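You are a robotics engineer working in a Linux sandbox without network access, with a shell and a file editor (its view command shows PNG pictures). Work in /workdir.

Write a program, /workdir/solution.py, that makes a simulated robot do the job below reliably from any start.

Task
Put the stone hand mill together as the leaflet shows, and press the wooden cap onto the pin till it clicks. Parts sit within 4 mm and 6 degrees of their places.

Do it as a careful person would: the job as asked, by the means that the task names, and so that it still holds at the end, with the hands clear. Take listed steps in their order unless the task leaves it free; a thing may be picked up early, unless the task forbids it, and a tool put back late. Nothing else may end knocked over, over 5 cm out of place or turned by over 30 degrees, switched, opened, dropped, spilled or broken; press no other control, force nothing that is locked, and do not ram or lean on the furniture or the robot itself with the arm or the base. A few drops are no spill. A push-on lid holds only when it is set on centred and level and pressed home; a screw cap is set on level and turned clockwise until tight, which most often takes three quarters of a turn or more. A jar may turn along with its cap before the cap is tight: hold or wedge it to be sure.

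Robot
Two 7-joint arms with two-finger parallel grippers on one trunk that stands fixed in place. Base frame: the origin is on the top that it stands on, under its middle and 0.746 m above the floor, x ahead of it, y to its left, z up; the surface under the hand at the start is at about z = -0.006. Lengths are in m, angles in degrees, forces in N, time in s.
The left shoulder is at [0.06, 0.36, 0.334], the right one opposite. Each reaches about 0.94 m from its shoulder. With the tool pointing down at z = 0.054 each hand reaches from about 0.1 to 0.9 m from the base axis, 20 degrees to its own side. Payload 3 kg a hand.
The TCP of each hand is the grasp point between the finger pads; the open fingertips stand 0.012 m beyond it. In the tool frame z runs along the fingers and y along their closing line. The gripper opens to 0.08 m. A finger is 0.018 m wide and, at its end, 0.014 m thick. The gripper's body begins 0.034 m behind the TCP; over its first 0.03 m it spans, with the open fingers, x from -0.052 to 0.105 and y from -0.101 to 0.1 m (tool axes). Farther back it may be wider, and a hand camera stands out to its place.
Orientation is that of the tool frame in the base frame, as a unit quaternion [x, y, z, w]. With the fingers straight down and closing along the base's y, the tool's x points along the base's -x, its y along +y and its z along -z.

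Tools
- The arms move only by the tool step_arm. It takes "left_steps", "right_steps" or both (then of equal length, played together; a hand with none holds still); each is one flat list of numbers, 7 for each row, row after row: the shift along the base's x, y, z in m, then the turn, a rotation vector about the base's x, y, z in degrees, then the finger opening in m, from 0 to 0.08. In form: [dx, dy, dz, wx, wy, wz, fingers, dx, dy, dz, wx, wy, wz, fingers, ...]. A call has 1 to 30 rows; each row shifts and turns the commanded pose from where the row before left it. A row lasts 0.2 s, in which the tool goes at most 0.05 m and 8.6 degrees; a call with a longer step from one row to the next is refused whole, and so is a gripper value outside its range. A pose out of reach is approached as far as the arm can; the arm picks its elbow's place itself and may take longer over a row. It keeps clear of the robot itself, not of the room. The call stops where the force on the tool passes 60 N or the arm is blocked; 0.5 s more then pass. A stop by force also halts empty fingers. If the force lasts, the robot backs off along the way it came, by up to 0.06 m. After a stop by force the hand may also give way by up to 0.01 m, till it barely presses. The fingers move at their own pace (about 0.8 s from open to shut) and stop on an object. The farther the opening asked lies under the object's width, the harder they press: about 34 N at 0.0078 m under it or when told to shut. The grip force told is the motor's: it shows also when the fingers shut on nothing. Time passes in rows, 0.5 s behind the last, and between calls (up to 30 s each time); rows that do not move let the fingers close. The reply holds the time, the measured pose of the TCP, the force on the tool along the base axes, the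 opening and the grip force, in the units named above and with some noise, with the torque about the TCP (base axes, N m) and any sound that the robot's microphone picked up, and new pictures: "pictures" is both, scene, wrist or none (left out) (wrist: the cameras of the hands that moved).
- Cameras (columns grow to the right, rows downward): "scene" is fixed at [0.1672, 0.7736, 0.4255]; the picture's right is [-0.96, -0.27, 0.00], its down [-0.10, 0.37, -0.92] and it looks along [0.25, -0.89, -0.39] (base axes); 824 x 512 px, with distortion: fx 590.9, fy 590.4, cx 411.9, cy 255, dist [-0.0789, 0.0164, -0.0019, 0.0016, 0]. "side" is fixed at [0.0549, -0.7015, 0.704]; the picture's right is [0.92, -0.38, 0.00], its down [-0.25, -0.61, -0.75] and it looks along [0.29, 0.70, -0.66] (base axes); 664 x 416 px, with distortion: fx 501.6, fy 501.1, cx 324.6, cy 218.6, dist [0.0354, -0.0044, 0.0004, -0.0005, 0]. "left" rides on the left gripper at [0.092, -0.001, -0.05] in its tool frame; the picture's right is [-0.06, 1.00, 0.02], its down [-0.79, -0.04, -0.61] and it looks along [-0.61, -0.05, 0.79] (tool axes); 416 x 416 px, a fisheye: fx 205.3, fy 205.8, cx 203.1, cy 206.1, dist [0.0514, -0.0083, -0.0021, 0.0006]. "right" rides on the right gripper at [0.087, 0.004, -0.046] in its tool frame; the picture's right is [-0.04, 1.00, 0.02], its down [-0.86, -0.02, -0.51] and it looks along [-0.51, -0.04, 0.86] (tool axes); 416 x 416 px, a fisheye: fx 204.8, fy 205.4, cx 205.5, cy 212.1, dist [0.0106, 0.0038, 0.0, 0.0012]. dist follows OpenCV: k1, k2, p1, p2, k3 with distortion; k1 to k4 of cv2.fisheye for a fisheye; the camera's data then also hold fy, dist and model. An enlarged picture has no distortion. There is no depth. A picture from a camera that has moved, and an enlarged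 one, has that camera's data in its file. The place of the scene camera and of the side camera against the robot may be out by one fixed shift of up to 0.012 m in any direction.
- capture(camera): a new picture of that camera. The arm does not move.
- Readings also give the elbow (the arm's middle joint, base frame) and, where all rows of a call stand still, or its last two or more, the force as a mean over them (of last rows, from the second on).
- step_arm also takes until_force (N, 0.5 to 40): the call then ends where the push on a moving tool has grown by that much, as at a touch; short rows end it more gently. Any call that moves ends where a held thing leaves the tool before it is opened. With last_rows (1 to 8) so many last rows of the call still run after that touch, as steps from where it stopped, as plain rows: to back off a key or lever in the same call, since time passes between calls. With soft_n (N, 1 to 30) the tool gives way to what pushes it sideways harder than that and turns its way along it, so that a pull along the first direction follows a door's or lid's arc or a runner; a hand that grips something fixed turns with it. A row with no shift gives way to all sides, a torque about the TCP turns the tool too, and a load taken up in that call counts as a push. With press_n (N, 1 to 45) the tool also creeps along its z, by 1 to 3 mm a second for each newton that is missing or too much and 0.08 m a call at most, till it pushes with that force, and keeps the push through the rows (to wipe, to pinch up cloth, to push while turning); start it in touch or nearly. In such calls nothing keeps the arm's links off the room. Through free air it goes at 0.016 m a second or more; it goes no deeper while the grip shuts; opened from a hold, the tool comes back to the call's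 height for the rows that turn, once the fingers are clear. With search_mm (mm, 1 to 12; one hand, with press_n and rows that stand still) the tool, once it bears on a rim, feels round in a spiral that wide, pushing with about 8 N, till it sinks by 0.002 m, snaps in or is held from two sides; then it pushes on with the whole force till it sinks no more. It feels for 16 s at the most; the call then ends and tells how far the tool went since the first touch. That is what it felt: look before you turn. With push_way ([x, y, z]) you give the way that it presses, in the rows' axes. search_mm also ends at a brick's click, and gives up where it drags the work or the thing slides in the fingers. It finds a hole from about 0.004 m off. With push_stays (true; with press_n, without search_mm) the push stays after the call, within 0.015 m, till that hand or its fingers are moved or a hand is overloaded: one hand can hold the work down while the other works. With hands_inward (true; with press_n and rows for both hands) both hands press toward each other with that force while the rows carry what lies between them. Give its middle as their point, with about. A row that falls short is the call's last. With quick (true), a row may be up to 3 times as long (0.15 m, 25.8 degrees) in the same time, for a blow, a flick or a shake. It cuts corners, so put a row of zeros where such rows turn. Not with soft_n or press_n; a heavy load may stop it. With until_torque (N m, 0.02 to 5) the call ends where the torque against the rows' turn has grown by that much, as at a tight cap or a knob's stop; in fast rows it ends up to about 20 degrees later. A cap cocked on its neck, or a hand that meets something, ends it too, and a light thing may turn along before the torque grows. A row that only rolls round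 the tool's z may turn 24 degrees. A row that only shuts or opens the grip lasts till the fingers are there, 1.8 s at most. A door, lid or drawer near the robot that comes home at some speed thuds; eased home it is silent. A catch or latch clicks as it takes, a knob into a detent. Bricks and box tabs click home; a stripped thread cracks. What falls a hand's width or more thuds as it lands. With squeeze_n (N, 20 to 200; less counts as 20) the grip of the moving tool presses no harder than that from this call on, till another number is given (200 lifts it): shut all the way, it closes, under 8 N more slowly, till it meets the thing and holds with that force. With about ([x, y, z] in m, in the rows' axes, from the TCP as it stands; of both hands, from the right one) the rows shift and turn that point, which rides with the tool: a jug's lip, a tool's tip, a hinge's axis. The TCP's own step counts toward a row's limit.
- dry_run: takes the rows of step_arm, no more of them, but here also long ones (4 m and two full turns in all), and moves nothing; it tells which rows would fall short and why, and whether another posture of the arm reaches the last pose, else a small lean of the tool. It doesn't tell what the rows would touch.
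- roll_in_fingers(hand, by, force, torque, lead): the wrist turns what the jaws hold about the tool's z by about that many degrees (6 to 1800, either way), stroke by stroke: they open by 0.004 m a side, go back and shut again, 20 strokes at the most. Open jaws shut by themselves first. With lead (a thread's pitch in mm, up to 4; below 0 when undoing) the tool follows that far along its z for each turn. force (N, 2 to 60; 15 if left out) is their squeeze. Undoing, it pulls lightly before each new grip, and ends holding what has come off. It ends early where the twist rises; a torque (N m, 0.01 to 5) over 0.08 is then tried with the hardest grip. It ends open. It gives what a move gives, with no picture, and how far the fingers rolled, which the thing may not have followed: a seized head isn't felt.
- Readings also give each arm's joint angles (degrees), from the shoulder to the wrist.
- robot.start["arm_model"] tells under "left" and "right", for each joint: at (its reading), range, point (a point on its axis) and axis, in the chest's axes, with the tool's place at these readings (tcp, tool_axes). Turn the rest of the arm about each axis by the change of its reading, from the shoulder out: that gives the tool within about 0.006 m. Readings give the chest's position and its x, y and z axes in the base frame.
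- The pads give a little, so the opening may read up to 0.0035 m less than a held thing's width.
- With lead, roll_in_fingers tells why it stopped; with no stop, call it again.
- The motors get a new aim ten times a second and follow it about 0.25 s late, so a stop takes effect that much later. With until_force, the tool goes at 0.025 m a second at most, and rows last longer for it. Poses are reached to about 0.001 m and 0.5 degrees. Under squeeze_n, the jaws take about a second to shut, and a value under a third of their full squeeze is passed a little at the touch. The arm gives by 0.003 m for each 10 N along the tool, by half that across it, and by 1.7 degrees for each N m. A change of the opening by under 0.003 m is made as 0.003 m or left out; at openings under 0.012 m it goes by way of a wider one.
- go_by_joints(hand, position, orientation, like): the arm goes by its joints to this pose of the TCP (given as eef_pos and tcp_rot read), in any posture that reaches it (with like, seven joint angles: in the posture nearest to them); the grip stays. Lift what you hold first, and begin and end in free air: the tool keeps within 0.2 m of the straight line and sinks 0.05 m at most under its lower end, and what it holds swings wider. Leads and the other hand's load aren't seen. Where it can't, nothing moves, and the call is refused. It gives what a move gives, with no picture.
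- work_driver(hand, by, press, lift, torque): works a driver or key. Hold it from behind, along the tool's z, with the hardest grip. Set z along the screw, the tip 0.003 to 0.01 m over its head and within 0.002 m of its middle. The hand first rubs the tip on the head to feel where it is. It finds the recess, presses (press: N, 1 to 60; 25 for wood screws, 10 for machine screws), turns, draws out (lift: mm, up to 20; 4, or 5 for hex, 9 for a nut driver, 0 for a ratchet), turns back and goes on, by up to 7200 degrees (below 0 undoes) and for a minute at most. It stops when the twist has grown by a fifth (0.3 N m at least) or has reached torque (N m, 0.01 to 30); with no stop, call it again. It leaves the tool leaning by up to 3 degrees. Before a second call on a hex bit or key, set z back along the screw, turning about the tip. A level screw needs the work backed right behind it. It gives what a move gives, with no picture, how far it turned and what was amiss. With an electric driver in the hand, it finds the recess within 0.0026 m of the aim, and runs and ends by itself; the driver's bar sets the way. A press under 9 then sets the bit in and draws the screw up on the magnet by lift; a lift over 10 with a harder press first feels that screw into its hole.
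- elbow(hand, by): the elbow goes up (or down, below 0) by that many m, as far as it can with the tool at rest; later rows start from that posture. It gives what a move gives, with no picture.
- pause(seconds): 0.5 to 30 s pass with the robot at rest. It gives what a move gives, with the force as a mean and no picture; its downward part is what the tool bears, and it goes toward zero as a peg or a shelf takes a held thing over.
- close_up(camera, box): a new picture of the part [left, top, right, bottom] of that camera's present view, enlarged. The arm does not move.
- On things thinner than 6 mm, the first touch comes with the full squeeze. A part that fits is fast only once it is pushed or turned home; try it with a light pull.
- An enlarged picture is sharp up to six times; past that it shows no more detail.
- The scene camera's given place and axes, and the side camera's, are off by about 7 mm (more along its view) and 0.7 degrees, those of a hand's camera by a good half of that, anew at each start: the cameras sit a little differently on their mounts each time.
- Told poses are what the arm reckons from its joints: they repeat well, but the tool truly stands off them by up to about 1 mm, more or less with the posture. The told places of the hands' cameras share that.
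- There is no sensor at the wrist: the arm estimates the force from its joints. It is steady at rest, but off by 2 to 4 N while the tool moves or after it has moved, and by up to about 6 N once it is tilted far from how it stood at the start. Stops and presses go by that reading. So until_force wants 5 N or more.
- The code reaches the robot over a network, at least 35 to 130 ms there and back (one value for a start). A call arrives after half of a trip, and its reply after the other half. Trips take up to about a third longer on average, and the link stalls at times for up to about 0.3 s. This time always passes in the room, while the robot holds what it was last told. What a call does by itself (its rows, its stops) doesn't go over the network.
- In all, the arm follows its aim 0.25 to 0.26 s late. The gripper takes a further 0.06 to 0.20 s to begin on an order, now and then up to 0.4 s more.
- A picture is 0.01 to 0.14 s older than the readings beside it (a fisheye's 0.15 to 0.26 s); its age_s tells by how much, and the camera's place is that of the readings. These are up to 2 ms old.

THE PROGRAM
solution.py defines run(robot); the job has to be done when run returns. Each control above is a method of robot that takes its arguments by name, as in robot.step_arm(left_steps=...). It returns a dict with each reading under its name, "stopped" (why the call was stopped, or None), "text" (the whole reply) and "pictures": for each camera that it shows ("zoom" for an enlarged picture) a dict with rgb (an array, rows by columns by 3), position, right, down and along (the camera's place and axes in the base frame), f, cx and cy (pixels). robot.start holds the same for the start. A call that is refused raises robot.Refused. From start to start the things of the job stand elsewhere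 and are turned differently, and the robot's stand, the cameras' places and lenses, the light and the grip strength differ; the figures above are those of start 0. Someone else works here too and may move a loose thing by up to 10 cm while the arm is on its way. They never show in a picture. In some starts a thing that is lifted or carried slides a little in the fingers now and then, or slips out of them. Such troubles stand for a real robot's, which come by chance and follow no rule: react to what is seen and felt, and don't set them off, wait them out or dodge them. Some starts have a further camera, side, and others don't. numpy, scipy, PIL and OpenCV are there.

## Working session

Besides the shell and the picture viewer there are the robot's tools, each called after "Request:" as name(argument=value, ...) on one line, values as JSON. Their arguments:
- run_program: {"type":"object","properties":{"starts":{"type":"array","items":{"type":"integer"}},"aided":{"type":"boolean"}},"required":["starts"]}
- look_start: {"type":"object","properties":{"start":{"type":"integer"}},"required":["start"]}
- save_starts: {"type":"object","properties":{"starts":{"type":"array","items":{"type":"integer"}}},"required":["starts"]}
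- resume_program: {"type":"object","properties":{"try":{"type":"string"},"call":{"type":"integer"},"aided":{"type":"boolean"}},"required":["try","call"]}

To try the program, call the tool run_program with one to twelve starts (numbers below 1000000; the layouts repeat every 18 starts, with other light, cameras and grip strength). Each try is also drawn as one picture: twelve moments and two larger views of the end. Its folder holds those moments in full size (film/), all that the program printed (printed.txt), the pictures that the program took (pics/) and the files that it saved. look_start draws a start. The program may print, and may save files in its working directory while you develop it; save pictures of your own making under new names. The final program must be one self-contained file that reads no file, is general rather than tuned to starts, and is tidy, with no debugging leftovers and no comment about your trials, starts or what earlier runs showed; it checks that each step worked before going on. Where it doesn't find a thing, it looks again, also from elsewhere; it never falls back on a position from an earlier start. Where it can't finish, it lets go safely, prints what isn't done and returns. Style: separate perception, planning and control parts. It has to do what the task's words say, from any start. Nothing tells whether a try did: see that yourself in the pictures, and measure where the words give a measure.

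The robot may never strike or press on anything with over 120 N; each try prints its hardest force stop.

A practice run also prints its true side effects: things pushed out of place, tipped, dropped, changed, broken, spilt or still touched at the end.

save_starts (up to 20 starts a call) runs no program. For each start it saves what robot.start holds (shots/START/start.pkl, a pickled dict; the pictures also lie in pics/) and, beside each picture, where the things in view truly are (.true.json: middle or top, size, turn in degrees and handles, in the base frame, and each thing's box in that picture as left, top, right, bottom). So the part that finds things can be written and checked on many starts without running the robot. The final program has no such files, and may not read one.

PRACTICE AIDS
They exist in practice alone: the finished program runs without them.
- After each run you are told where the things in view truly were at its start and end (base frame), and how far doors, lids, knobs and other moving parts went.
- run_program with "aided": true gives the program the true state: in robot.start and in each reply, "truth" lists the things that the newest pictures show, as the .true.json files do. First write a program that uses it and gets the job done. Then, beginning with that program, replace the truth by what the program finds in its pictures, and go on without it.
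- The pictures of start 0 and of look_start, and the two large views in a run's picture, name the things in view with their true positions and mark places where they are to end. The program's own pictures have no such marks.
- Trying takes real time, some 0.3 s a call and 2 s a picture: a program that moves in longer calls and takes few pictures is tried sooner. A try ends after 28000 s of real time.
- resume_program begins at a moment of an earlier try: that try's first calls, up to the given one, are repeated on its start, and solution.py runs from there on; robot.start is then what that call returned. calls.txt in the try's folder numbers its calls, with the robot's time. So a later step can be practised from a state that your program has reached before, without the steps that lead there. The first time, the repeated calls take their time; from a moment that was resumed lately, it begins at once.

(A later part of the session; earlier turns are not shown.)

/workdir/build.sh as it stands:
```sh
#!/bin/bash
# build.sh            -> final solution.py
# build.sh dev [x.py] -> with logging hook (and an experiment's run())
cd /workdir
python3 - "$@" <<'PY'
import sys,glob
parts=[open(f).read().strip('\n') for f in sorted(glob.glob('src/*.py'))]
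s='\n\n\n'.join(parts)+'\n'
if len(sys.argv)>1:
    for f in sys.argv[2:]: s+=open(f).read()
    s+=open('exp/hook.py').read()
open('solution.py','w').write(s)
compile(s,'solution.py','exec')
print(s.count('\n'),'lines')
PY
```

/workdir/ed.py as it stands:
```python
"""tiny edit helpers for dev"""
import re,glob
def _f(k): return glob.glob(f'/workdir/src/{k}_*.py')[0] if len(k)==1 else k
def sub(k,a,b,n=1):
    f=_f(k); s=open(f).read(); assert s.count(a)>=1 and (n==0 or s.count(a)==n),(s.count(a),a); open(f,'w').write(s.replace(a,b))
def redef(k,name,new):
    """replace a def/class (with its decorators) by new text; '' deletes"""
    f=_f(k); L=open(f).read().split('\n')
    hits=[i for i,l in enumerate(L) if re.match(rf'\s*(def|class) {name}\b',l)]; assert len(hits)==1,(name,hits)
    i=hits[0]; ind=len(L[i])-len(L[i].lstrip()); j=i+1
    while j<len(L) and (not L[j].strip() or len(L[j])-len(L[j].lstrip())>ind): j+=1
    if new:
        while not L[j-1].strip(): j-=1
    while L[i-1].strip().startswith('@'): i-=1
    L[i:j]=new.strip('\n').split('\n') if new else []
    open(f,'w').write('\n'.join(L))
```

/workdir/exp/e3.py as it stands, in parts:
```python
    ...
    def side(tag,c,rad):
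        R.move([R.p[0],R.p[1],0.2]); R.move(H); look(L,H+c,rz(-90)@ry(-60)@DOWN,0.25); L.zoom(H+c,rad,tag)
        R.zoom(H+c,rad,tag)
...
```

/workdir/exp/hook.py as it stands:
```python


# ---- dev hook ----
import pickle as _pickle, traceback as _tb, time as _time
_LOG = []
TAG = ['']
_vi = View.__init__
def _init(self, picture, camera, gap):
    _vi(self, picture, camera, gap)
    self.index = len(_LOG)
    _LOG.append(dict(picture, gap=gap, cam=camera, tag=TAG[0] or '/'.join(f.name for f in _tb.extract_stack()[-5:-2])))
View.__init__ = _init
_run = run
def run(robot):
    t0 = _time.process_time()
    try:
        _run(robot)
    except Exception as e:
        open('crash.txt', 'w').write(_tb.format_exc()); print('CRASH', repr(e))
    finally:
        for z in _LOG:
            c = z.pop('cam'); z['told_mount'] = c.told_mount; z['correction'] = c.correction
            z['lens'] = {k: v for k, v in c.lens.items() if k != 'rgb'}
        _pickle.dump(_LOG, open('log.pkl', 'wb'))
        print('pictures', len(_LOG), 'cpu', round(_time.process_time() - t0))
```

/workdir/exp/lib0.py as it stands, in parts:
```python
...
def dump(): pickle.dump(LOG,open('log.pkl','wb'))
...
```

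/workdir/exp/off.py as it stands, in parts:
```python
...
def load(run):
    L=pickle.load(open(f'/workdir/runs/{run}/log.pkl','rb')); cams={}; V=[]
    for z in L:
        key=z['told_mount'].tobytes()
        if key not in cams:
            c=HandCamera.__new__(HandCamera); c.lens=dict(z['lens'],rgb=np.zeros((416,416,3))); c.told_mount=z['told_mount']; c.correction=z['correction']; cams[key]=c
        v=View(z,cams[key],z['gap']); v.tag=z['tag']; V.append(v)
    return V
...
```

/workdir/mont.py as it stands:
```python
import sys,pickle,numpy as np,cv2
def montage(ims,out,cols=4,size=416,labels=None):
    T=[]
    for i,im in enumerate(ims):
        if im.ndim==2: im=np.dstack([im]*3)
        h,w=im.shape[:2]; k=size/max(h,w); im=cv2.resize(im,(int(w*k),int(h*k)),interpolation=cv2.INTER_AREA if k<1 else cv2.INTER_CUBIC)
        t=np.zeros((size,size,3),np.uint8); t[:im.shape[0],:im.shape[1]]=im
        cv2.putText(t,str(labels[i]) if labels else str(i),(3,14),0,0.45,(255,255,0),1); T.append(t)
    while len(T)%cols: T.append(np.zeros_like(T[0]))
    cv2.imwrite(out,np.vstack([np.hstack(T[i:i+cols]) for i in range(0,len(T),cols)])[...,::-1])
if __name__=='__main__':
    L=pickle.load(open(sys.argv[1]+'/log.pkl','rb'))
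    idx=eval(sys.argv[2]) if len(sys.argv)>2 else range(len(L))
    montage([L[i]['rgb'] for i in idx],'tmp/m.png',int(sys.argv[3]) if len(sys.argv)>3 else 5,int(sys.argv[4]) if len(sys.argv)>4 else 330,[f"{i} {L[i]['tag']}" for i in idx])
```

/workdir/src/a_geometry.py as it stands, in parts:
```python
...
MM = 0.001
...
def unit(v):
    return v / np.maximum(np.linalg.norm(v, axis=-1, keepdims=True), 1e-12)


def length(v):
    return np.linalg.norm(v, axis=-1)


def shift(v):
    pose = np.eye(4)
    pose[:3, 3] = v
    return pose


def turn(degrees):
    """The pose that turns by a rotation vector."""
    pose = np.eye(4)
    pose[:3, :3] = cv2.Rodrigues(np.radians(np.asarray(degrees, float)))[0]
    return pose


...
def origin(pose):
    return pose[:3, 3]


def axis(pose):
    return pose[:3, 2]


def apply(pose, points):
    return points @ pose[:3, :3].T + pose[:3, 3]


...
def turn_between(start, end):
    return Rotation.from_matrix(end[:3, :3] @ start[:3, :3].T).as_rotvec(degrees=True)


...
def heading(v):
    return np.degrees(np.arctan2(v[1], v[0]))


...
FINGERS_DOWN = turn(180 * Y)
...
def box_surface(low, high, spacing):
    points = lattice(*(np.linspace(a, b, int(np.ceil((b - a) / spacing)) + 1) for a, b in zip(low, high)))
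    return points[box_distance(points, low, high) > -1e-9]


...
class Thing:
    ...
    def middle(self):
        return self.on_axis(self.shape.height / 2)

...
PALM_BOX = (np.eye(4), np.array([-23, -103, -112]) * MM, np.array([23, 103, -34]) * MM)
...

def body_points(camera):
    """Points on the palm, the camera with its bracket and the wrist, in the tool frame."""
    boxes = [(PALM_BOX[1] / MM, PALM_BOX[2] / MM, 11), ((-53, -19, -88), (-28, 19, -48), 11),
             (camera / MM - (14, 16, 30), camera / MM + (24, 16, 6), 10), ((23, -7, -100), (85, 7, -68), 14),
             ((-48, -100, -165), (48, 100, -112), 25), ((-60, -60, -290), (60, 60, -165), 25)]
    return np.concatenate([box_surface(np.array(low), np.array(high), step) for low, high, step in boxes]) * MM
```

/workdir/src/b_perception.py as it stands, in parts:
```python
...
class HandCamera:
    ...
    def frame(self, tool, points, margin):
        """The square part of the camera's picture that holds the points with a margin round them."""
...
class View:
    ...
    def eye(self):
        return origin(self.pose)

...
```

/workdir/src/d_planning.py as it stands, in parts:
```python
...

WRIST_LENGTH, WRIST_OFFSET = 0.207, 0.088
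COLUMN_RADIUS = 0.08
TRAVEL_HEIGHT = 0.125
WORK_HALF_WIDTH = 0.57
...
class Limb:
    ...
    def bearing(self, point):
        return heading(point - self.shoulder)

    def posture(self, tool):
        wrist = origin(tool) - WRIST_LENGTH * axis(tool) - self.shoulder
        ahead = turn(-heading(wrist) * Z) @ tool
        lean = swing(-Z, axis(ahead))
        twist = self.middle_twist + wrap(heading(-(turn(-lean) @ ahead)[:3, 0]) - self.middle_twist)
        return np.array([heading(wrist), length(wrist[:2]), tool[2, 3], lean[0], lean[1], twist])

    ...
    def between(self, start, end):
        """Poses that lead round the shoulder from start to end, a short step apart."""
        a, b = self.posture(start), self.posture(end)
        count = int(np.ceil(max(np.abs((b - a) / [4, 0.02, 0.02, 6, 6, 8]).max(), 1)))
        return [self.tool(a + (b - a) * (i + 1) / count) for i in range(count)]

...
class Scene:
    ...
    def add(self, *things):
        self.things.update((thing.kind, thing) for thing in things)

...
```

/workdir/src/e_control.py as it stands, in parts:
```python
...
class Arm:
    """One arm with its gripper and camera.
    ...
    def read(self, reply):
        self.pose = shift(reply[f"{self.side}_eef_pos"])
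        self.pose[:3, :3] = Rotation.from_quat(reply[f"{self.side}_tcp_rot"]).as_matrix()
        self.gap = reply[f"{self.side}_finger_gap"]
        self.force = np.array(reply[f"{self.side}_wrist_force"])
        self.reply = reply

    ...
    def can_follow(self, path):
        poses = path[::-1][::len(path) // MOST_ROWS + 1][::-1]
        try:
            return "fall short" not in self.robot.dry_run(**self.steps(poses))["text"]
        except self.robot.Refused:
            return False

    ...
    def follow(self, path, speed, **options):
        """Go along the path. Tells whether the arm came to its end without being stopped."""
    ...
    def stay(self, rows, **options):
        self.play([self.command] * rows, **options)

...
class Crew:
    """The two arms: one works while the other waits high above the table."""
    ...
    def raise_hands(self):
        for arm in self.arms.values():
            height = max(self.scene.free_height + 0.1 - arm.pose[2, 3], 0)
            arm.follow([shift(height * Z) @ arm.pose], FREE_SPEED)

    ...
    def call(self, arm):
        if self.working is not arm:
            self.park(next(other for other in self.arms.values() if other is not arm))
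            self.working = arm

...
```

```bash
cd /workdir && cat $(ls -d runs/*_start10 | tail -1)/out.txt
```

```text
{'stopped': None, 'text': 'right hand would fall short: row 18, 19, 20, 21, 22, 23, 24, 25, 26, 27, 28 (row 18: joint 4, 6 at its end (1 is at the shoulder); short by 0.012 m and 0.0 degrees; no clear posture reaches the last pose from here)', 'right hand would fall short': 'row 18, 19, 20, 21, 22, 23, 24, 25, 26, 27, 28 (row 18: joint 4, 6 at its end (1 is at the shoulder); short by 0.012 m and 0.0 degrees; no clear posture reaches the last pose from here)', 'truth': [{'name': 'stone mill base', 'centre': [0.312, -0.088, 0.026], 'size': [0.216, 0.216, 0.06], 'yaw': -93.0, 'tilt': 0, 'foot_top_z': [-0.004, 0.056]}, {'name': 'steel pivot pin', 'centre': [0.363, -0.265, 0.04], 'size': [0.014, 0.014, 0.067], 'yaw': 126.0, 'tilt': 0, 'foot_top_z': [0.007, 0.074]}, {'name': 'upper millstone', 'centre': [0.358, 0.152, 0.021], 'size': [0.143, 0.143, 0.031], 'yaw': -26.0, 'tilt': 0, 'foot_top_z': [0.006, 0.037]}, {'name': 'wooden bridge', 'centre': [0.316, -0.463, 0.006], 'size': [0.085, 0.021, 0.018], 'yaw': -32.0, 'tilt': 0, 'foot_top_z': [-0.004, 0.015]}, {'name': 'wooden mill handle', 'centre': [0.177, -0.259, 0.009], 'size': [0.028, 0.028, 0.095], 'yaw': 81.0, 'tilt': 86, 'foot_top_z': [-0.013, 0.03]}, {'name': 'wooden pin cap', 'centre': [0.387, -0.323, 0.018], 'size': [0.027, 0.027, 0.023], 'yaw': -103.0, 'tilt': 0, 'foot_top_z': [0.007, 0.029]}, {'name': 'hand mill leaflet', 'centre': [0.603, -0.1, 0.129], 'size': [0.42, 0.193, 0.265], 'yaw': -100.0, 'tilt': 0, 'foot_top_z': [-0.004, 0.262]}, {'name': 'beech socket board', 'centre': [0.313, -0.307, 0.009], 'size': [0.185, 0.185, 0.025], 'yaw': -95.0, 'tilt': 0, 'foot_top_z': [-0.004, 0.021]}], 'pictures':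 {}}
z 0.01 tw 0 L0:0.21 joint 4, 6 | L10:0.20 body | L20:0.19 body | L30:0.16 joint 4 | L40:0.15 body | L50:0.13 body
z 0.01 tw 45 L0:0.17 body | L10:0.16 body | L20:0.15 joint 4 | L30:0.14 body | L40:0.14 body | L50:0.14 body
z 0.01 tw 90 L0:0.21 joint 4, 6 | L10:0.20 body | L20:0.18 body | L30:0.17 body | L40:0.15 body | L50:0.15 body
z 0.01 tw 180 L0:0.16 body | L10:0.16 body | L20:0.19 joint 4, 7 | L30:0.14 joint 4, 7 | L40:0.12 joint 4 | L50:0.10 ok
z 0.01 tw -90 L0:0.20 body | L10:0.20 body | L20:0.19 joint 4, 7 | L30:0.17 body | L40:0.15 body | L50:0.15 body
z 0.07 tw 0 L0:0.25 joint 4 | L10:0.22 joint 4 | L20:0.19 body | L30:0.15 body | L40:0.11 body | L50:0.11 body
z 0.07 tw 45 L0:0.25 joint 4 | L10:0.22 joint 4 | L20:0.19 body | L30:0.15 body | L40:0.14 joint 4 | L50:0.14 body
z 0.07 tw 90 L0:0.25 joint 4 | L10:0.22 joint 4 | L20:0.19 body | L30:0.18 joint 4 | L40:0.15 body | L50:0.15 body
z 0.07 tw 180 L0:0.28 joint 4, 7 | L10:0.26 joint 4 | L20:0.22 body | L30:0.17 joint 4, 7 | L40:0.14 joint 4 | L50:0.11 body
z 0.07 tw -90 L0:0.25 joint 4 | L10:0.22 joint 4 | L20:0.19 body | L30:0.18 joint 4 | L40:0.15 body | L50:0.15 body
z 0.14 tw 0 L0:0.27 body | L10:0.23 joint 4 | L20:0.20 body | L30:0.16 body | L40:0.13 body | L50:0.11 joint 4
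z 0.14 tw 45 L0:0.27 body | L10:0.24 body | L20:0.20 body | L30:0.16 body | L40:0.15 joint 4 | L50:0.13 body
z 0.14 tw 90 L0:0.27 body | L10:0.24 body | L20:0.20 body | L30:0.16 body | L40:0.13 body | L50:0.12 body
z 0.14 tw 180 L0:0.28 body | L10:0.24 body | L20:0.20 body | L30:0.16 body | L40:0.12 body | L50:0.11 joint 4
z 0.14 tw -90 L0:0.27 body | L10:0.23 joint 4 | L20:0.20 body | L30:0.16 body | L40:0.13 body | L50:0.12 body
fwd [0.1, -28.2, -0.1, 110.1, -0.1, 98.1, 0.1] [-0.0169, -0.3599, 0.6518] None
  yaw -45 y-0.08:0.12 body | y-0.2:0.19 body | y-0.27:0.24 body | y-0.33:0.24 body | y-0.39:0.26 the other arm
  yaw -90 y-0.08:0.10 ok | y-0.2:0.10 ok | y-0.27:0.24 body | y-0.33:0.27 body | y-0.39:0.26 body
  yaw -135 y-0.08:0.13 body | y-0.2:0.10 ok | y-0.27:0.19 body | y-0.33:0.21 body | y-0.39:0.24 the other arm
  yaw -180 y-0.08:0.10 ok | y-0.2:0.17 body | y-0.27:0.20 body | y-0.33:0.22 body | y-0.39:0.22 the other arm
right30 [-7.7, -26.9, -7.6, 95.7, -3.7, 110.8, 4.2] [-0.0111, -0.361, 0.6532] None
  yaw -45 y-0.08:0.12 body | y-0.2:0.19 body | y-0.27:0.24 body | y-0.33:0.24 body | y-0.39:0.26 the other arm
  yaw -90 y-0.08:0.10 ok | y-0.2:0.10 ok | y-0.27:0.24 body | y-0.33:0.27 body | y-0.39:0.26 body
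  yaw -135 y-0.08:0.13 body | y-0.2:0.10 ok | y-0.27:0.19 body | y-0.33:0.21 body | y-0.39:0.24 the other arm
  yaw -180 y-0.08:0.10 ok | y-0.2:0.17 body | y-0.27:0.20 body | y-0.33:0.22 body | y-0.39:0.22 the other arm
left [19.8, -19.7, 23.7, 76.4, 8.9, 121.5, -9.0] [0.0149, -0.3411, 0.657] None
  yaw -45 y-0.08:0.12 body | y-0.2:0.19 body | y-0.27:0.24 body | y-0.33:0.24 body | y-0.39:0.26 the other arm
  yaw -90 y-0.08:0.10 ok | y-0.2:0.10 ok | y-0.27:0.24 body | y-0.33:0.27 body | y-0.39:0.26 body
  yaw -135 y-0.08:0.13 body | y-0.2:0.10 ok | y-0.27:0.19 body | y-0.33:0.21 body | y-0.39:0.24 the other arm
  yaw -180 y-0.08:0.10 ok | y-0.2:0.17 body | y-0.27:0.20 body | y-0.33:0.22 body | y-0.39:0.22 the other arm
```

```bash
cd /workdir && cat > exp/e11.py <<'EOF'


def run(robot):
    import pickle
    np.set_printoptions(suppress=True, linewidth=200, precision=2, floatmode='fixed')
    F = open('out.txt', 'w'); LOG = []
    def say(*a): print(*a, file=F, flush=True)
    crew = Crew(robot); R, L = crew.arms['right'], crew.arms['left']
    crew.raise_hands(); crew.call(R)
    play = Arm.play
    def logged(self, poses, **o):
        q0, p0 = self.reply[self.side + '_joint angles'], self.command
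        play(self, poses, **o)
        LOG.append(dict(side=self.side, q0=q0, poses=[p0, *poses], q=self.reply[self.side + '_joint angles'], pose=self.pose, elbow=self.reply[self.side + '_elbow']))
    Arm.play = logged
    def to(arm, xyz, roll, pitch, twist):
        xyz = np.array(xyz); b = arm.limb.bearing(xyz)
        goal = shift(xyz) @ turn(b * Z) @ turn([roll, pitch, 0]) @ turn(twist * Z) @ FINGERS_DOWN
        path = arm.limb.between(arm.pose, goal)
        if not arm.can_follow(path): say('no', xyz, roll, pitch, twist); return
        arm.follow(path, 0.2)
        say(arm.side[0], xyz, roll, pitch, twist, np.round(arm.reply[arm.side + '_joint angles']).astype(int), np.array(arm.reply[arm.side + '_elbow']), arm.reply['stopped'] or '')
    to(R, (0.42, -0.25, 0.35), 0, 0, 0)
    P = (0.33, 0.0, 0.2)
    for roll, pitch, twist in [(0, 0, 0), (0, 0, 90), (0, 0, 170), (0, 0, 0), (0, 0, -90), (0, 0, 0), (20, 0, 0), (45, 0, 90), (0, 0, 0), (-20, 0, 0), (-45, 0, -90), (0, 0, 0), (0, 45, 0), (0, -45, 180), (0, 0, 0), (30, 30, 45), (30, -30, 135), (-30, -30, 180), (-30, 30, -45), (0, 0, 0)]:
        to(R, P, roll, pitch, twist)
    for i in range(3):
        R.stay(30); say('stay', R.reply['right_joint angles'])
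    for p in [(0.4, -0.4, 0.2), (0.3, 0.25, 0.2), (0.15, -0.05, 0.2), P]: to(R, p, 0, 0, 0)
    r = robot.elbow(hand='right', by=-0.03); R.read(r); R.command = R.pose; say('elbow', r['right_joint angles'], r['right_elbow'])
    R.stay(30); say('stay', R.reply['right_joint angles'])
    for p in [(0.36, -0.1, 0.2), P]: to(R, p, 0, 0, 0)
    r = robot.elbow(hand='right', by=0.2); R.read(r); R.command = R.pose; say('elbow', r['right_joint angles'], r['right_elbow'], [l for l in r['text'].split('\n') if not l.startswith(('left', 'right', 'chest', 'truth'))])
    pickle.dump((robot.start['arm_model'], robot.start['chest position'], LOG), open('q.pkl', 'wb'))
EOF
./build.sh dev exp/e11.py
```

```text
1830 lines
```

Request:
run_program(starts=[11], aided=true)

```text
start 11: the program ran to its end; ended at 144 s after 68 calls; force stops 0; side effects: none; picture: runs/019_start11/film.png
truly, at the start (base frame, m): stone mill base middle [0.294, 0.01, 0.023], turned -90.0 degrees; steel pivot pin middle [0.416, -0.241, 0.037], turned -62.0 degrees; upper millstone middle [0.301, 0.272, 0.019], turned -49.0 degrees; wooden bridge middle [0.42, -0.405, 0.009], turned -91.0 degrees; wooden mill handle middle [0.356, -0.317, 0.051], turned 125.0 degrees; wooden pin cap middle [0.199, -0.291, 0.005], turned 81.0 degrees; hand mill leaflet middle [0.604, -0.012, 0.126], turned -90.0 degrees; beech socket board middle [0.356, -0.268, 0.006], turned -111.0 degrees; square beech board middle [0.296, 0.273, -0.002], turned -74.0 degrees
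truly, at the end (base frame, m): stone mill base middle [0.294, 0.01, 0.023], turned -90.0 degrees; steel pivot pin middle [0.416, -0.241, 0.037], turned -62.0 degrees; upper millstone middle [0.301, 0.272, 0.019], turned -49.0 degrees; wooden bridge middle [0.42, -0.405, 0.009], turned -91.0 degrees; wooden mill handle middle [0.356, -0.317, 0.051], turned 125.0 degrees; wooden pin cap middle [0.199, -0.291, 0.005], turned 81.0 degrees; hand mill leaflet middle [0.604, -0.012, 0.126], turned -90.0 degrees; beech socket board middle [0.356, -0.268, 0.006], turned -111.0 degrees; square beech board middle [0.296, 0.273, -0.002], turned -74.0 degrees
pictures 0 cpu 0
```

```bash
cd /workdir && cat $(ls -d runs/*_start11 | tail -1)/out.txt
```

```text
r [ 0.42 -0.25  0.35] 0 0 0 [ 13 -32   3 147   2  64  -1] [-0.03 -0.38  0.65] 
r [0.33 0.00 0.20] 0 0 0 [ 31  -5  22 146   3  39  -2] [ 0.09 -0.31  0.66] 
r [0.33 0.00 0.20] 0 0 90 [ 35  -4  18 146   2  39 -92] [ 0.09 -0.31  0.66] 
r [0.33 0.00 0.20] 0 0 170 [  39   -4   15  146    2   39 -172] [ 0.09 -0.31  0.66] 
r [0.33 0.00 0.20] 0 0 0 [ 30  -5  23 146   3  38  -2] [ 0.09 -0.31  0.65] 
r [0.33 0.00 0.20] 0 0 -90 [ 26  -5  28 146   4  39  88] [ 0.09 -0.30  0.65] 
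r [0.33 0.00 0.20] 0 0 0 [ 30  -4  24 146   3  39  -2] [ 0.09 -0.31  0.66] 
r [0.33 0.00 0.20] 20 0 0 [ 30  -3  18 144  30  45 -27] [ 0.10 -0.31  0.65] 
r [0.33 0.00 0.20] 45 0 90 [  25    4   14  138   50   63 -138] [ 0.14 -0.30  0.64] 
r [0.33 0.00 0.20] 0 0 0 [ 28  -5  25 146   3  38  -2] [ 0.08 -0.31  0.65] 
r [0.33 0.00 0.20] -20 0 0 [ 27  -3  31 144 -27  44  26] [ 0.09 -0.30  0.65] 
r [0.33 0.00 0.20] -45 0 -90 [-26 -51  94 142  10  46  94] [-0.13 -0.18  0.53] 
r [0.33 0.00 0.20] 0 0 0 [ -5  -8  59 145  11  40  -8] [ 0.06 -0.29  0.65] 
r [0.33 0.00 0.20] 0 45 0 [  8  31  51 109 -16  97  16] [ 0.26 -0.27  0.58] 
r [0.33 0.00 0.20] 0 -45 180 [ -56   28   97  152 -136   18  -70] [ 0.21 -0.43  0.62] 
r [0.33 0.00 0.20] 0 0 0 [-50  20 101 144 -28  43  21] [ 0.18 -0.38  0.64] 
r [0.33 0.00 0.20] 30 30 45 [-28  51  79 121 -18  80 -30] [ 0.33 -0.41  0.52] 
r [0.33 0.00 0.20] 30 -30 135 [-57  70  82 153 -82  26 -98] [ 0.29 -0.57  0.43] 
r [0.33 0.00 0.20] -30 -30 180 [ -44   32  104  153  -98   59 -101] [ 0.22 -0.41  0.61] 
r [0.33 0.00 0.20] -30 30 -45 [ 11  25  56 119 -38  91  78] [ 0.22 -0.26  0.60] 
r [0.33 0.00 0.20] 0 0 0 [-49  22 100 144 -32  44  23] [ 0.19 -0.39  0.63] 
stay [-48.7, 22.0, 100.1, 144.4, -32.0, 44.1, 23.1]
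stay [-48.7, 22.0, 100.1, 144.4, -32.0, 44.1, 23.1]
stay [-48.7, 22.0, 100.1, 144.4, -32.0, 44.1, 23.1]
r [ 0.40 -0.40  0.20] 0 0 0 [-128   47  114  161  -52   57   38] [-0.01 -0.57  0.57] 
r [0.30 0.25 0.20] 0 0 0 [ 17  48  64  98 -48  66  28] [ 0.29 -0.21  0.52] 
r [ 0.15 -0.05  0.20] 0 0 0 [-52  49 118 164 -52  57  37] [ 0.25 -0.48  0.57] 
r [0.33 0.00 0.20] 0 0 0 [-43  38  96 142 -49  54  35] [ 0.25 -0.43  0.59] 
elbow [-42.1, 44.4, 95.5, 141.6, -54.8, 58.6, 38.3] [0.2751, -0.4432, 0.5648]
stay [-42.1, 44.4, 95.5, 141.6, -54.8, 58.6, 38.3]
r [ 0.36 -0.10  0.20] 0 0 0 [-65  48 103 151 -57  60  41] [ 0.23 -0.53  0.56] 
r [0.33 0.00 0.20] 0 0 0 [-42  44  95 141 -54  59  38] [ 0.28 -0.44  0.56] 
elbow [-61.1, 10.6, 113.1, 145.2, -14.5, 40.2, 10.4] [0.139, -0.346, 0.651] ['clock: 143.7']
```

```bash
cd /workdir && cp -r src tmp/src_v1 && cat exp/t2.py; cat tools_truth.py; cat > tmp/ed1.py <<'EOF'
from ed import *
sub('d','''WRIST_LENGTH, WRIST_OFFSET = 0.207, 0.088
COLUMN_RADIUS = 0.08
''','''UPPER_ARM, FOREARM, ELBOW_OFFSET, WRIST_LENGTH, WRIST_OFFSET = 0.316, 0.384, 0.0825, 0.207, 0.088
COLUMN_RADIUS, COLUMN_KEEP_OUT, POLE_RADIUS = 0.078, 0.106, 0.055
''')
redef('d','Limb','''
def signed_angle(a, b, about):
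    return np.degrees(np.arctan2(dot(np.cross(a, b), about), dot(a, b)))


def barrier(value, easy, limit):
    """A cost that grows from zero at easy to four at the limit, and is infinite beyond it."""
    part = np.maximum((value - easy) / (limit - easy), 0)
    return np.where(part <= 1, 4 * part ** 2, np.inf)


def corner(a, b, opposite):
    """A triangle's angle (rad) between its sides a and b."""
    return np.arccos(np.clip((a * a + b * b - opposite ** 2) / (2 * a * b), -1, 1))


class Limb:
    """How an arm moves and what room its hand takes up. A posture is a row of seven joint angles."""

    def __init__(self, shoulder, model, camera):
        self.shoulder, self.camera = shoulder, camera
        self.signs = np.where(np.arange(7) % 2, 1, np.sign(model["axis"][0][2]))
        low, high = model["range"][6]
        self.rolls = self.signs[6] * np.arange(low + 12, high - 12, 4)
        self.hand, self.camera_body = hand_points(), camera_points(origin(camera.told_mount))
        self.wrist = box_surface(np.array([-0.05, -0.13, -0.05]), np.array([0.05, 0.13, 0.05]), 0.035)

    def bearing(self, point):
        return heading(point - self.shoulder)

    def tool(self, posture):
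        links = [self.shoulder, 0 * Z, 0 * Z, (ELBOW_OFFSET, 0, UPPER_ARM), (-ELBOW_OFFSET, 0, FOREARM), 0 * Z,
                 (-WRIST_OFFSET, 0, WRIST_LENGTH)]
        pose = np.eye(4)
        for link, angle, joint in zip(links, posture * self.signs, (Z, Y, Z, Y, Z, Y, Z)):
            pose = pose @ shift(link) @ turn(angle * joint)
        return pose

    def postures(self, tool, heights):
        """Rough postures and their strain, for the pose raised by each height and for each roll of the hand."""
        roll = np.radians(self.rolls)[:, None]
        hinge = np.sin(roll) * tool[:3, 0] + np.cos(roll) * tool[:3, 1]
        wrist = (origin(tool) - self.shoulder - WRIST_LENGTH * axis(tool) + np.array(heights)[:, None, None] * Z
                 + WRIST_OFFSET * (np.cos(roll) * tool[:3, 0] - np.sin(roll) * tool[:3, 1]))
        reach, ahead = length(wrist)[..., None], unit(wrist)
        upper, fore = np.hypot(UPPER_ARM, ELBOW_OFFSET), np.hypot(FOREARM, ELBOW_OFFSET)
        rise = corner(upper, reach, fore) + np.arctan(ELBOW_OFFSET / UPPER_ARM)
        fall = corner(fore, reach, upper) + np.arctan(ELBOW_OFFSET / FOREARM)

        # The elbow has to swing round the line to the wrist till the forearm stands square to the hinge.
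        normal = np.cross(ahead, hinge)
        aside = dot(ahead, hinge) / np.tan(fall) / np.maximum(length(normal)[..., None], 1e-6)
        normal, aside = unit(normal), np.clip(aside, -1, 1)
        elbow = aside * np.cross(normal, ahead) + np.sqrt(1 - aside ** 2) * normal * np.sign(normal[..., 2:])
        elbow_axis, forearm = np.cross(elbow, ahead), np.cos(fall) * ahead - np.sin(fall) * elbow

        out = length(wrist[..., :2])[..., None]
        bend = np.degrees(rise + fall)
        twist, flex = signed_angle(elbow_axis, hinge, forearm), signed_angle(forearm, axis(tool), hinge)
        bearing, stoop = np.degrees([np.arctan2(wrist[..., 1:2], wrist[..., :1]), np.arctan2(out, wrist[..., 2:]) - rise])
        strain = (barrier(np.abs(elbow_axis[..., 2:]), 0, 0.3) + barrier(np.abs(aside), 0.8, 0.99)
                  + barrier(bend, 160, 170) + barrier(bend, 70, 45) + barrier(out, 0.24, 0.2)
                  + barrier(np.abs(twist), 0, 152) + barrier(flex, -8, -26) + (roll / 2.5) ** 2)
        angles = np.broadcast_arrays(bearing, stoop, 0, bend, twist, flex, self.rolls[:, None])
        return np.concatenate(angles, -1) * self.signs, strain[..., 0]

    def stance(self, tool, heights=(0,)):
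        """The rough posture at the last height from which all the heights are easiest to reach, and its strain."""
        postures, strain = self.postures(tool, heights)
        best = strain.max(0).argmin()
        return postures[-1, best], strain[:, best].max()

    def settle(self, tool, near):
        """The posture that reaches the pose exactly and lies nearest to the given one."""
        def errors(posture):
            pose = self.tool(posture)
            return [*(origin(pose) - origin(tool)) / MM, *turn_between(tool, pose) * 4,
                    *(posture - near) * [0.01, 0.01, 0.01, 0.01, 0.02, 0.02, 0.02]]
        return least_squares(errors, near, method="lm", xtol=1e-4).x

    def body(self, posture):
        """Points on the hand (less its fingers), its camera and the wrist, in the tool frame."""
        wrist = turn(-posture[6] * self.signs[6] * Z) @ shift([WRIST_OFFSET, 0, -WRIST_LENGTH])
        return np.concatenate([self.hand, self.camera_body, apply(wrist, self.wrist)])

    def aim(self, target, distance, twist, pitch, rise):
        """The tool pose whose camera has the target at this distance, rise above the picture's middle."""
        pose = turn(self.bearing(target) * Z) @ turn(pitch * Y) @ turn(twist * Z) @ FINGERS_DOWN
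        seen = apply(pose @ self.camera.mount, unit(np.array([0, -rise, 1])) * distance)
        return shift(target - seen) @ pose
''')
sub('a','''def shift(v):''','''def dot(a, b):
    return (a * b).sum(-1, keepdims=True)


def shift(v):''')
redef('a','body_points','''
def points_on(*boxes):
    """Points on boxes that are given as (low corner, high corner, spacing), in millimetres."""
    return np.concatenate([box_surface(np.array(low), np.array(high), step) for low, high, step in boxes]) * MM


def hand_points():
    """Points on the palm, its plug and the flange, in the tool frame."""
    return points_on((PALM_BOX[1] / MM, PALM_BOX[2] / MM, 11), ((-53, -19, -88), (-28, 19, -48), 11),
                     ((-48, -85, -165), (48, 85, -112), 25), ((-50, -50, -290), (50, 50, -165), 25))


def camera_points(camera):
    return points_on((camera / MM - (14, 16, 30), camera / MM + (24, 16, 6), 10), ((23, -7, -100), (85, 7, -68), 14))
''')
EOF
python3 -c "exec(open('tmp/ed1.py').read())"; cat > exp/k1.py <<'EOF'
exec(open('exp/off.py').read())
model,chest,LOG=pickle.load(open('runs/019_start11/q.pkl','rb'))
class C: told_mount=shift([0.09,0,-0.05])
for s in model:
    l=Limb(np.add(chest,model[s]['point'][0]),model[s],C)
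    T=l.tool(np.array(model[s]['at'])); print(s,origin(T)-chest-model[s]['tcp'],turn_between(T,FINGERS_DOWN))
    q,c=l.stance(T); print(np.round(q),c,np.round(l.settle(T,q)))
for z in LOG[1:26]:
    T=l.tool(np.array(z['q'])); t0=time.time(); q,c=l.stance(z['pose']); t1=time.time(); q2=l.settle(z['pose'],q); t2=time.time()
    print(np.round((origin(T)-origin(z['pose']))*1e3,1),np.round(z['q']).astype(int),np.round(q).astype(int),round(c,1),np.round(q2).astype(int),round(length(origin(l.tool(q2))-origin(z['pose']))*1e3,2),round((t1-t0)*1e3,1),round((t2-t1)*1e3))
EOF
python3 exp/k1.py
```

```text
exec(open('exp/off.py').read())
def rest(kind,scale,att,yaws): return [Thing(kind,turn(y*Z)@turn(att),scale).set_down(0*Z) for y in yaws]
def rep(tag,c,true,t0,tol=0.012):
    ok=[i for i,t in enumerate(c) if length((t.middle-true)[:2])<tol]; bad=[t for t in c if length((t.middle-true)[:2])>=tol]
    print(f"{tag}:#{ok[0] if ok else None} {c[ok[0]].score if ok else 0:.2f}/{bad[0].score:.2f} e{length((c[ok[0]].middle-true)[:3 if tol<0.02 else 2])*1e3 if ok else 0:.0f} {time.time()-t0:.1f}s",end=' | ')
for run in sorted(glob.glob('runs/011_*')):
    n=int(run.split('start')[1]); V=load(run[5:]); T=tr(n)
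    if not V: continue
    print(n,end=' ')
    ov=[v for v in V if v.tag=='left over']; t0=time.time()
    c=distinct(sweep([Thing('base',np.eye(4),s) for s in np.arange(0.88,1.13,0.03)],lattice(np.arange(0.18,0.5,0.06),np.arange(-0.36,0.37,0.06),[-0.005]),lattice(span_of(0.03,0.003),span_of(0.03,0.003),[0]),ov,detail=120),0.03,5)
    rep('base',c,T['base']['centre'],t0); base=fit(c[0],ov,LEVEL_AND_SIZE); t0=time.time()
    c=distinct(sweep([Thing('leaflet',turn(y*Z)) for y in range(-20,21,2)],lattice(np.arange(0.36,0.62,0.06),base.middle[1]+span_of(0.18,0.06),[-0.005]),lattice(span_of(0.03,0.003),span_of(0.03,0.003),[-0.005,0.005]),ov,detail=120),0.03,5)
    rep('leaf',c,np.array(T['leaflet']['centre'])-0.0965*turn((T['leaflet']['yaw']+90)*Z)[:3,0],t0,0.02)
    for h in ('left','right'):
        cal=[v for v in V if v.tag==h+' cal']; z=calibrate(cal[0].camera,cal,base.on_axis(BED_HEIGHT),0.048*base.scale)
        base=fit(base.moved(shift((z-base.on_axis(BED_HEIGHT)[2])*Z)),cal,LEVEL_AND_SIZE,reach=0.008); print(f'{h[0]} s={base.scale:.3f} dz={(base.on_axis(BED_HEIGHT)[2]-z)*1e3:.2f} {base.score:.2f}',end=' ')
    s=base.scale; tz=base.pose[2,3]; print('true',round(T['base']['size'][0]/0.21,3)); print('   ',end='')
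    for kind,name,G,h in (('stone','millstone',rest('stone',s,0*Z,range(0,360,15)),1),('board','square',[g for k in (0.92,0.96,1,1.04,1.08) for g in rest('board',k,0*Z,range(0,90,3))],1),('board','beech',rest('board',s,0*Z,range(0,90,2)),-1),('pin','pin',rest('pin',s,0*Z,[0]),-1),('cap','cap',rest('cap',s,0*Z,[0]),-1),('bridge','bridge',rest('bridge',s,0*Z,range(0,180,8)),-1),('handle','handle',rest('handle',s,0*Z,[0])+rest('handle',s,86*Y,range(0,360,10)),-1)):
        sv=[v for v in V if v.tag==('left' if h>0 else 'right')+' survey']; t0=time.time()
        c=distinct(sweep(G,lattice(np.arange(0.12,0.55,0.06),base.middle[1]+h*np.arange(0.06,0.55,0.06),[tz]),lattice(span_of(0.03,0.003),span_of(0.03,0.003),[0,0.01] if kind!='board' else [0]),sv,[base]),0.02,12)
        if name in T: rep(name[:6],c,T[name]['centre'],t0)
    print()
import json,glob
def truth(i):
    d={}
    for f in glob.glob(f'/workdir/shots/{i}/pics/*.true.json'):
        for t in json.load(open(f))['things']: d[t['name']]=t
    return d
left [ 0.0001  0.     -0.0001] [-0.0322 -0.0462  0.0296]
[ 11. -10.  -0. 127.   0.  62.  11.] 0.007781636930594364 [ 11. -10.   0. 127.   0.  62.  11.]
right [ 0.  0. -0.] [ 0.009  -0.0065 -0.0891]
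[ 15.  -6.   0. 130.  -0.  56.  15.] 0.010976633075500999 [ 15.  -6.  -0. 130.  -0.  56.  15.]
[0.4 0.3 0.3] [ 31  -5  22 146   3  39  -2] [ 53  -4   0 146   2  39  -1] 0.0 [ 53  -4   0 146   0  39   0] 0.0 0.4 4
[ 0.  -0.1 -0.1] [ 35  -4  18 146   2  39 -92] [ 53  -4   0 146  -2  39 -89] 0.4 [ 54  -4  -1 146   0  39 -91] 0.0 0.4 5
[0.6 0.2 0.1] [  39   -4   15  146    2   39 -172] [  53   -4    0  146   -2   39 -169] 1.4 [  54   -4   -1  146    0   39 -170] 0.0 0.4 4
[-0.1  0.4 -0.1] [ 30  -5  23 146   3  38  -2] [ 53  -4   0 146   2  38  -1] 0.0 [ 53  -4   0 146   0  38   0] 0.0 0.4 3
[ 0.7  0.  -0.1] [ 26  -5  28 146   4  39  88] [ 53  -4   0 146  -1  39  91] 0.4 [ 53  -4   0 146   0  39  90] 0.0 0.4 3
[ 0.3  0.1 -0.2] [ 30  -4  24 146   3  39  -2] [ 53  -4   0 146   1  39  -1] 0.0 [ 53  -4   0 146   0  39   0] 0.0 0.4 3
[-0.1  0.1 -0.3] [ 30  -3  18 144  30  45 -27] [ 48  -3   0 144  27  44 -25] 0.2 [ 48  -3   0 144  29  45 -26] 0.0 0.4 4
[0.3 0.3 0.1] [  25    4   14  138   50   63 -138] [  39    4    0  139   48   62 -137] 1.4 [  38    4    1  138   50   63 -138] 0.0 0.4 4
[-0.2  0.1 -0.6] [ 28  -5  25 146   3  38  -2] [ 53  -5   0 146   1  38  -1] 0.0 [ 53  -5   0 146   0  38   0] 0.0 0.4 3
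[0.3 0.3 0. ] [ 27  -3  31 144 -27  44  26] [ 58  -3   0 144 -29  45  27] 0.2 [ 58  -3   0 144 -29  45  27] 0.0 0.4 3
[0.3 0.4 0.2] [-26 -51  94 142  10  46  94] [  65    6    0  132  -90  130 -197] inf [  54    4   13  138  -51   64 -222] 0.0 0.4 11
[0.2 0.  0.1] [ -5  -8  59 145  11  40  -8] [ 54  -4   0 146   2  39  -1] 0.0 [ 53  -4   1 146   0  39   1] 0.0 0.4 4
[0.1 0.6 0. ] [  8  31  51 109 -16  97  16] [ 53  21   0 110   1  94  -1] 0.0 [ 54  21  -1 110   0  94   0] 0.0 0.4 4
[ 0.6 -0.1  0.1] [ -56   28   97  152 -135   18  -69] [  44   -3    0  147 -152    9  -41] 6.2 [  80   -4  -28  145 -175    5   -6] 0.01 0.4 12
[0.2 0.2 0.3] [ -56   28   97  152 -136   18  -70] [ 63  -4   0 148 151   9  43] 6.5 [ 25  -4  29 145 174   6   8] 0.01 0.5 13
[0.1 0.2 0.2] [-50  20 101 144 -28  43  21] [ 53  -4   0 146   1  39  -1] 0.0 [ 53  -4   0 146   0  39   0] 0.0 0.5 3
[-0.   0.5  0.2] [-28  51  79 121 -18  80 -30] [ 43  14   0 121  23  82 -65] 0.3 [ 43  14   0 121  23  83 -65] 0.0 0.4 3
[-0.4  0.1 -0.2] [-57  70  82 153 -82  26 -98] [  48   -8    0  157   55    6 -197] inf [  59   -7  -10  153   85   30 -215] 0.01 0.4 8
[-0.3  0.1 -0.2] [ -44   32  104  153  -98   59 -101] [  57   -7    0  154  -74   17 -105] 4.6 [  52   -7    4  153  -85   30 -101] 0.0 0.5 7
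[0.6 0.5 0.2] [  8  24  59 121 -39  89  70] [ 63  13   0 123 -26  81  59] 0.4 [ 61  13   1 123 -24  80  57] 0.0 0.5 5
[-0.5 -0.1 -0.4] [ 11  25  56 119 -38  91  78] [ 63  14   0 121 -25  83  67] 0.4 [ 62  14   1 121 -23  83  66] 0.0 0.4 4
[0.1 0.4 0.4] [-49  22 100 144 -32  44  23] [ 53  -5   0 146   1  38  -1] 0.0 [ 53  -5   0 146   0  38   0] 0.0 0.4 3
[ 0.1 -0.1  0.1] [-49  22 100 144 -32  44  23] [ 53  -5   0 146   1  38  -1] 0.0 [ 53  -5   0 146   0  38   0] 0.0 0.4 3
[ 0.1 -0.1  0.1] [-49  22 100 144 -32  44  23] [ 53  -5   0 146   1  38  -1] 0.0 [ 53  -5   0 146   0  38   0] 0.0 0.4 3
[ 0.1 -0.1  0.1] [-49  22 100 144 -32  44  23] [ 53  -5   0 146   1  38  -1] 0.0 [ 53  -5   0 146   0  38   0] 0.0 0.4 3
```

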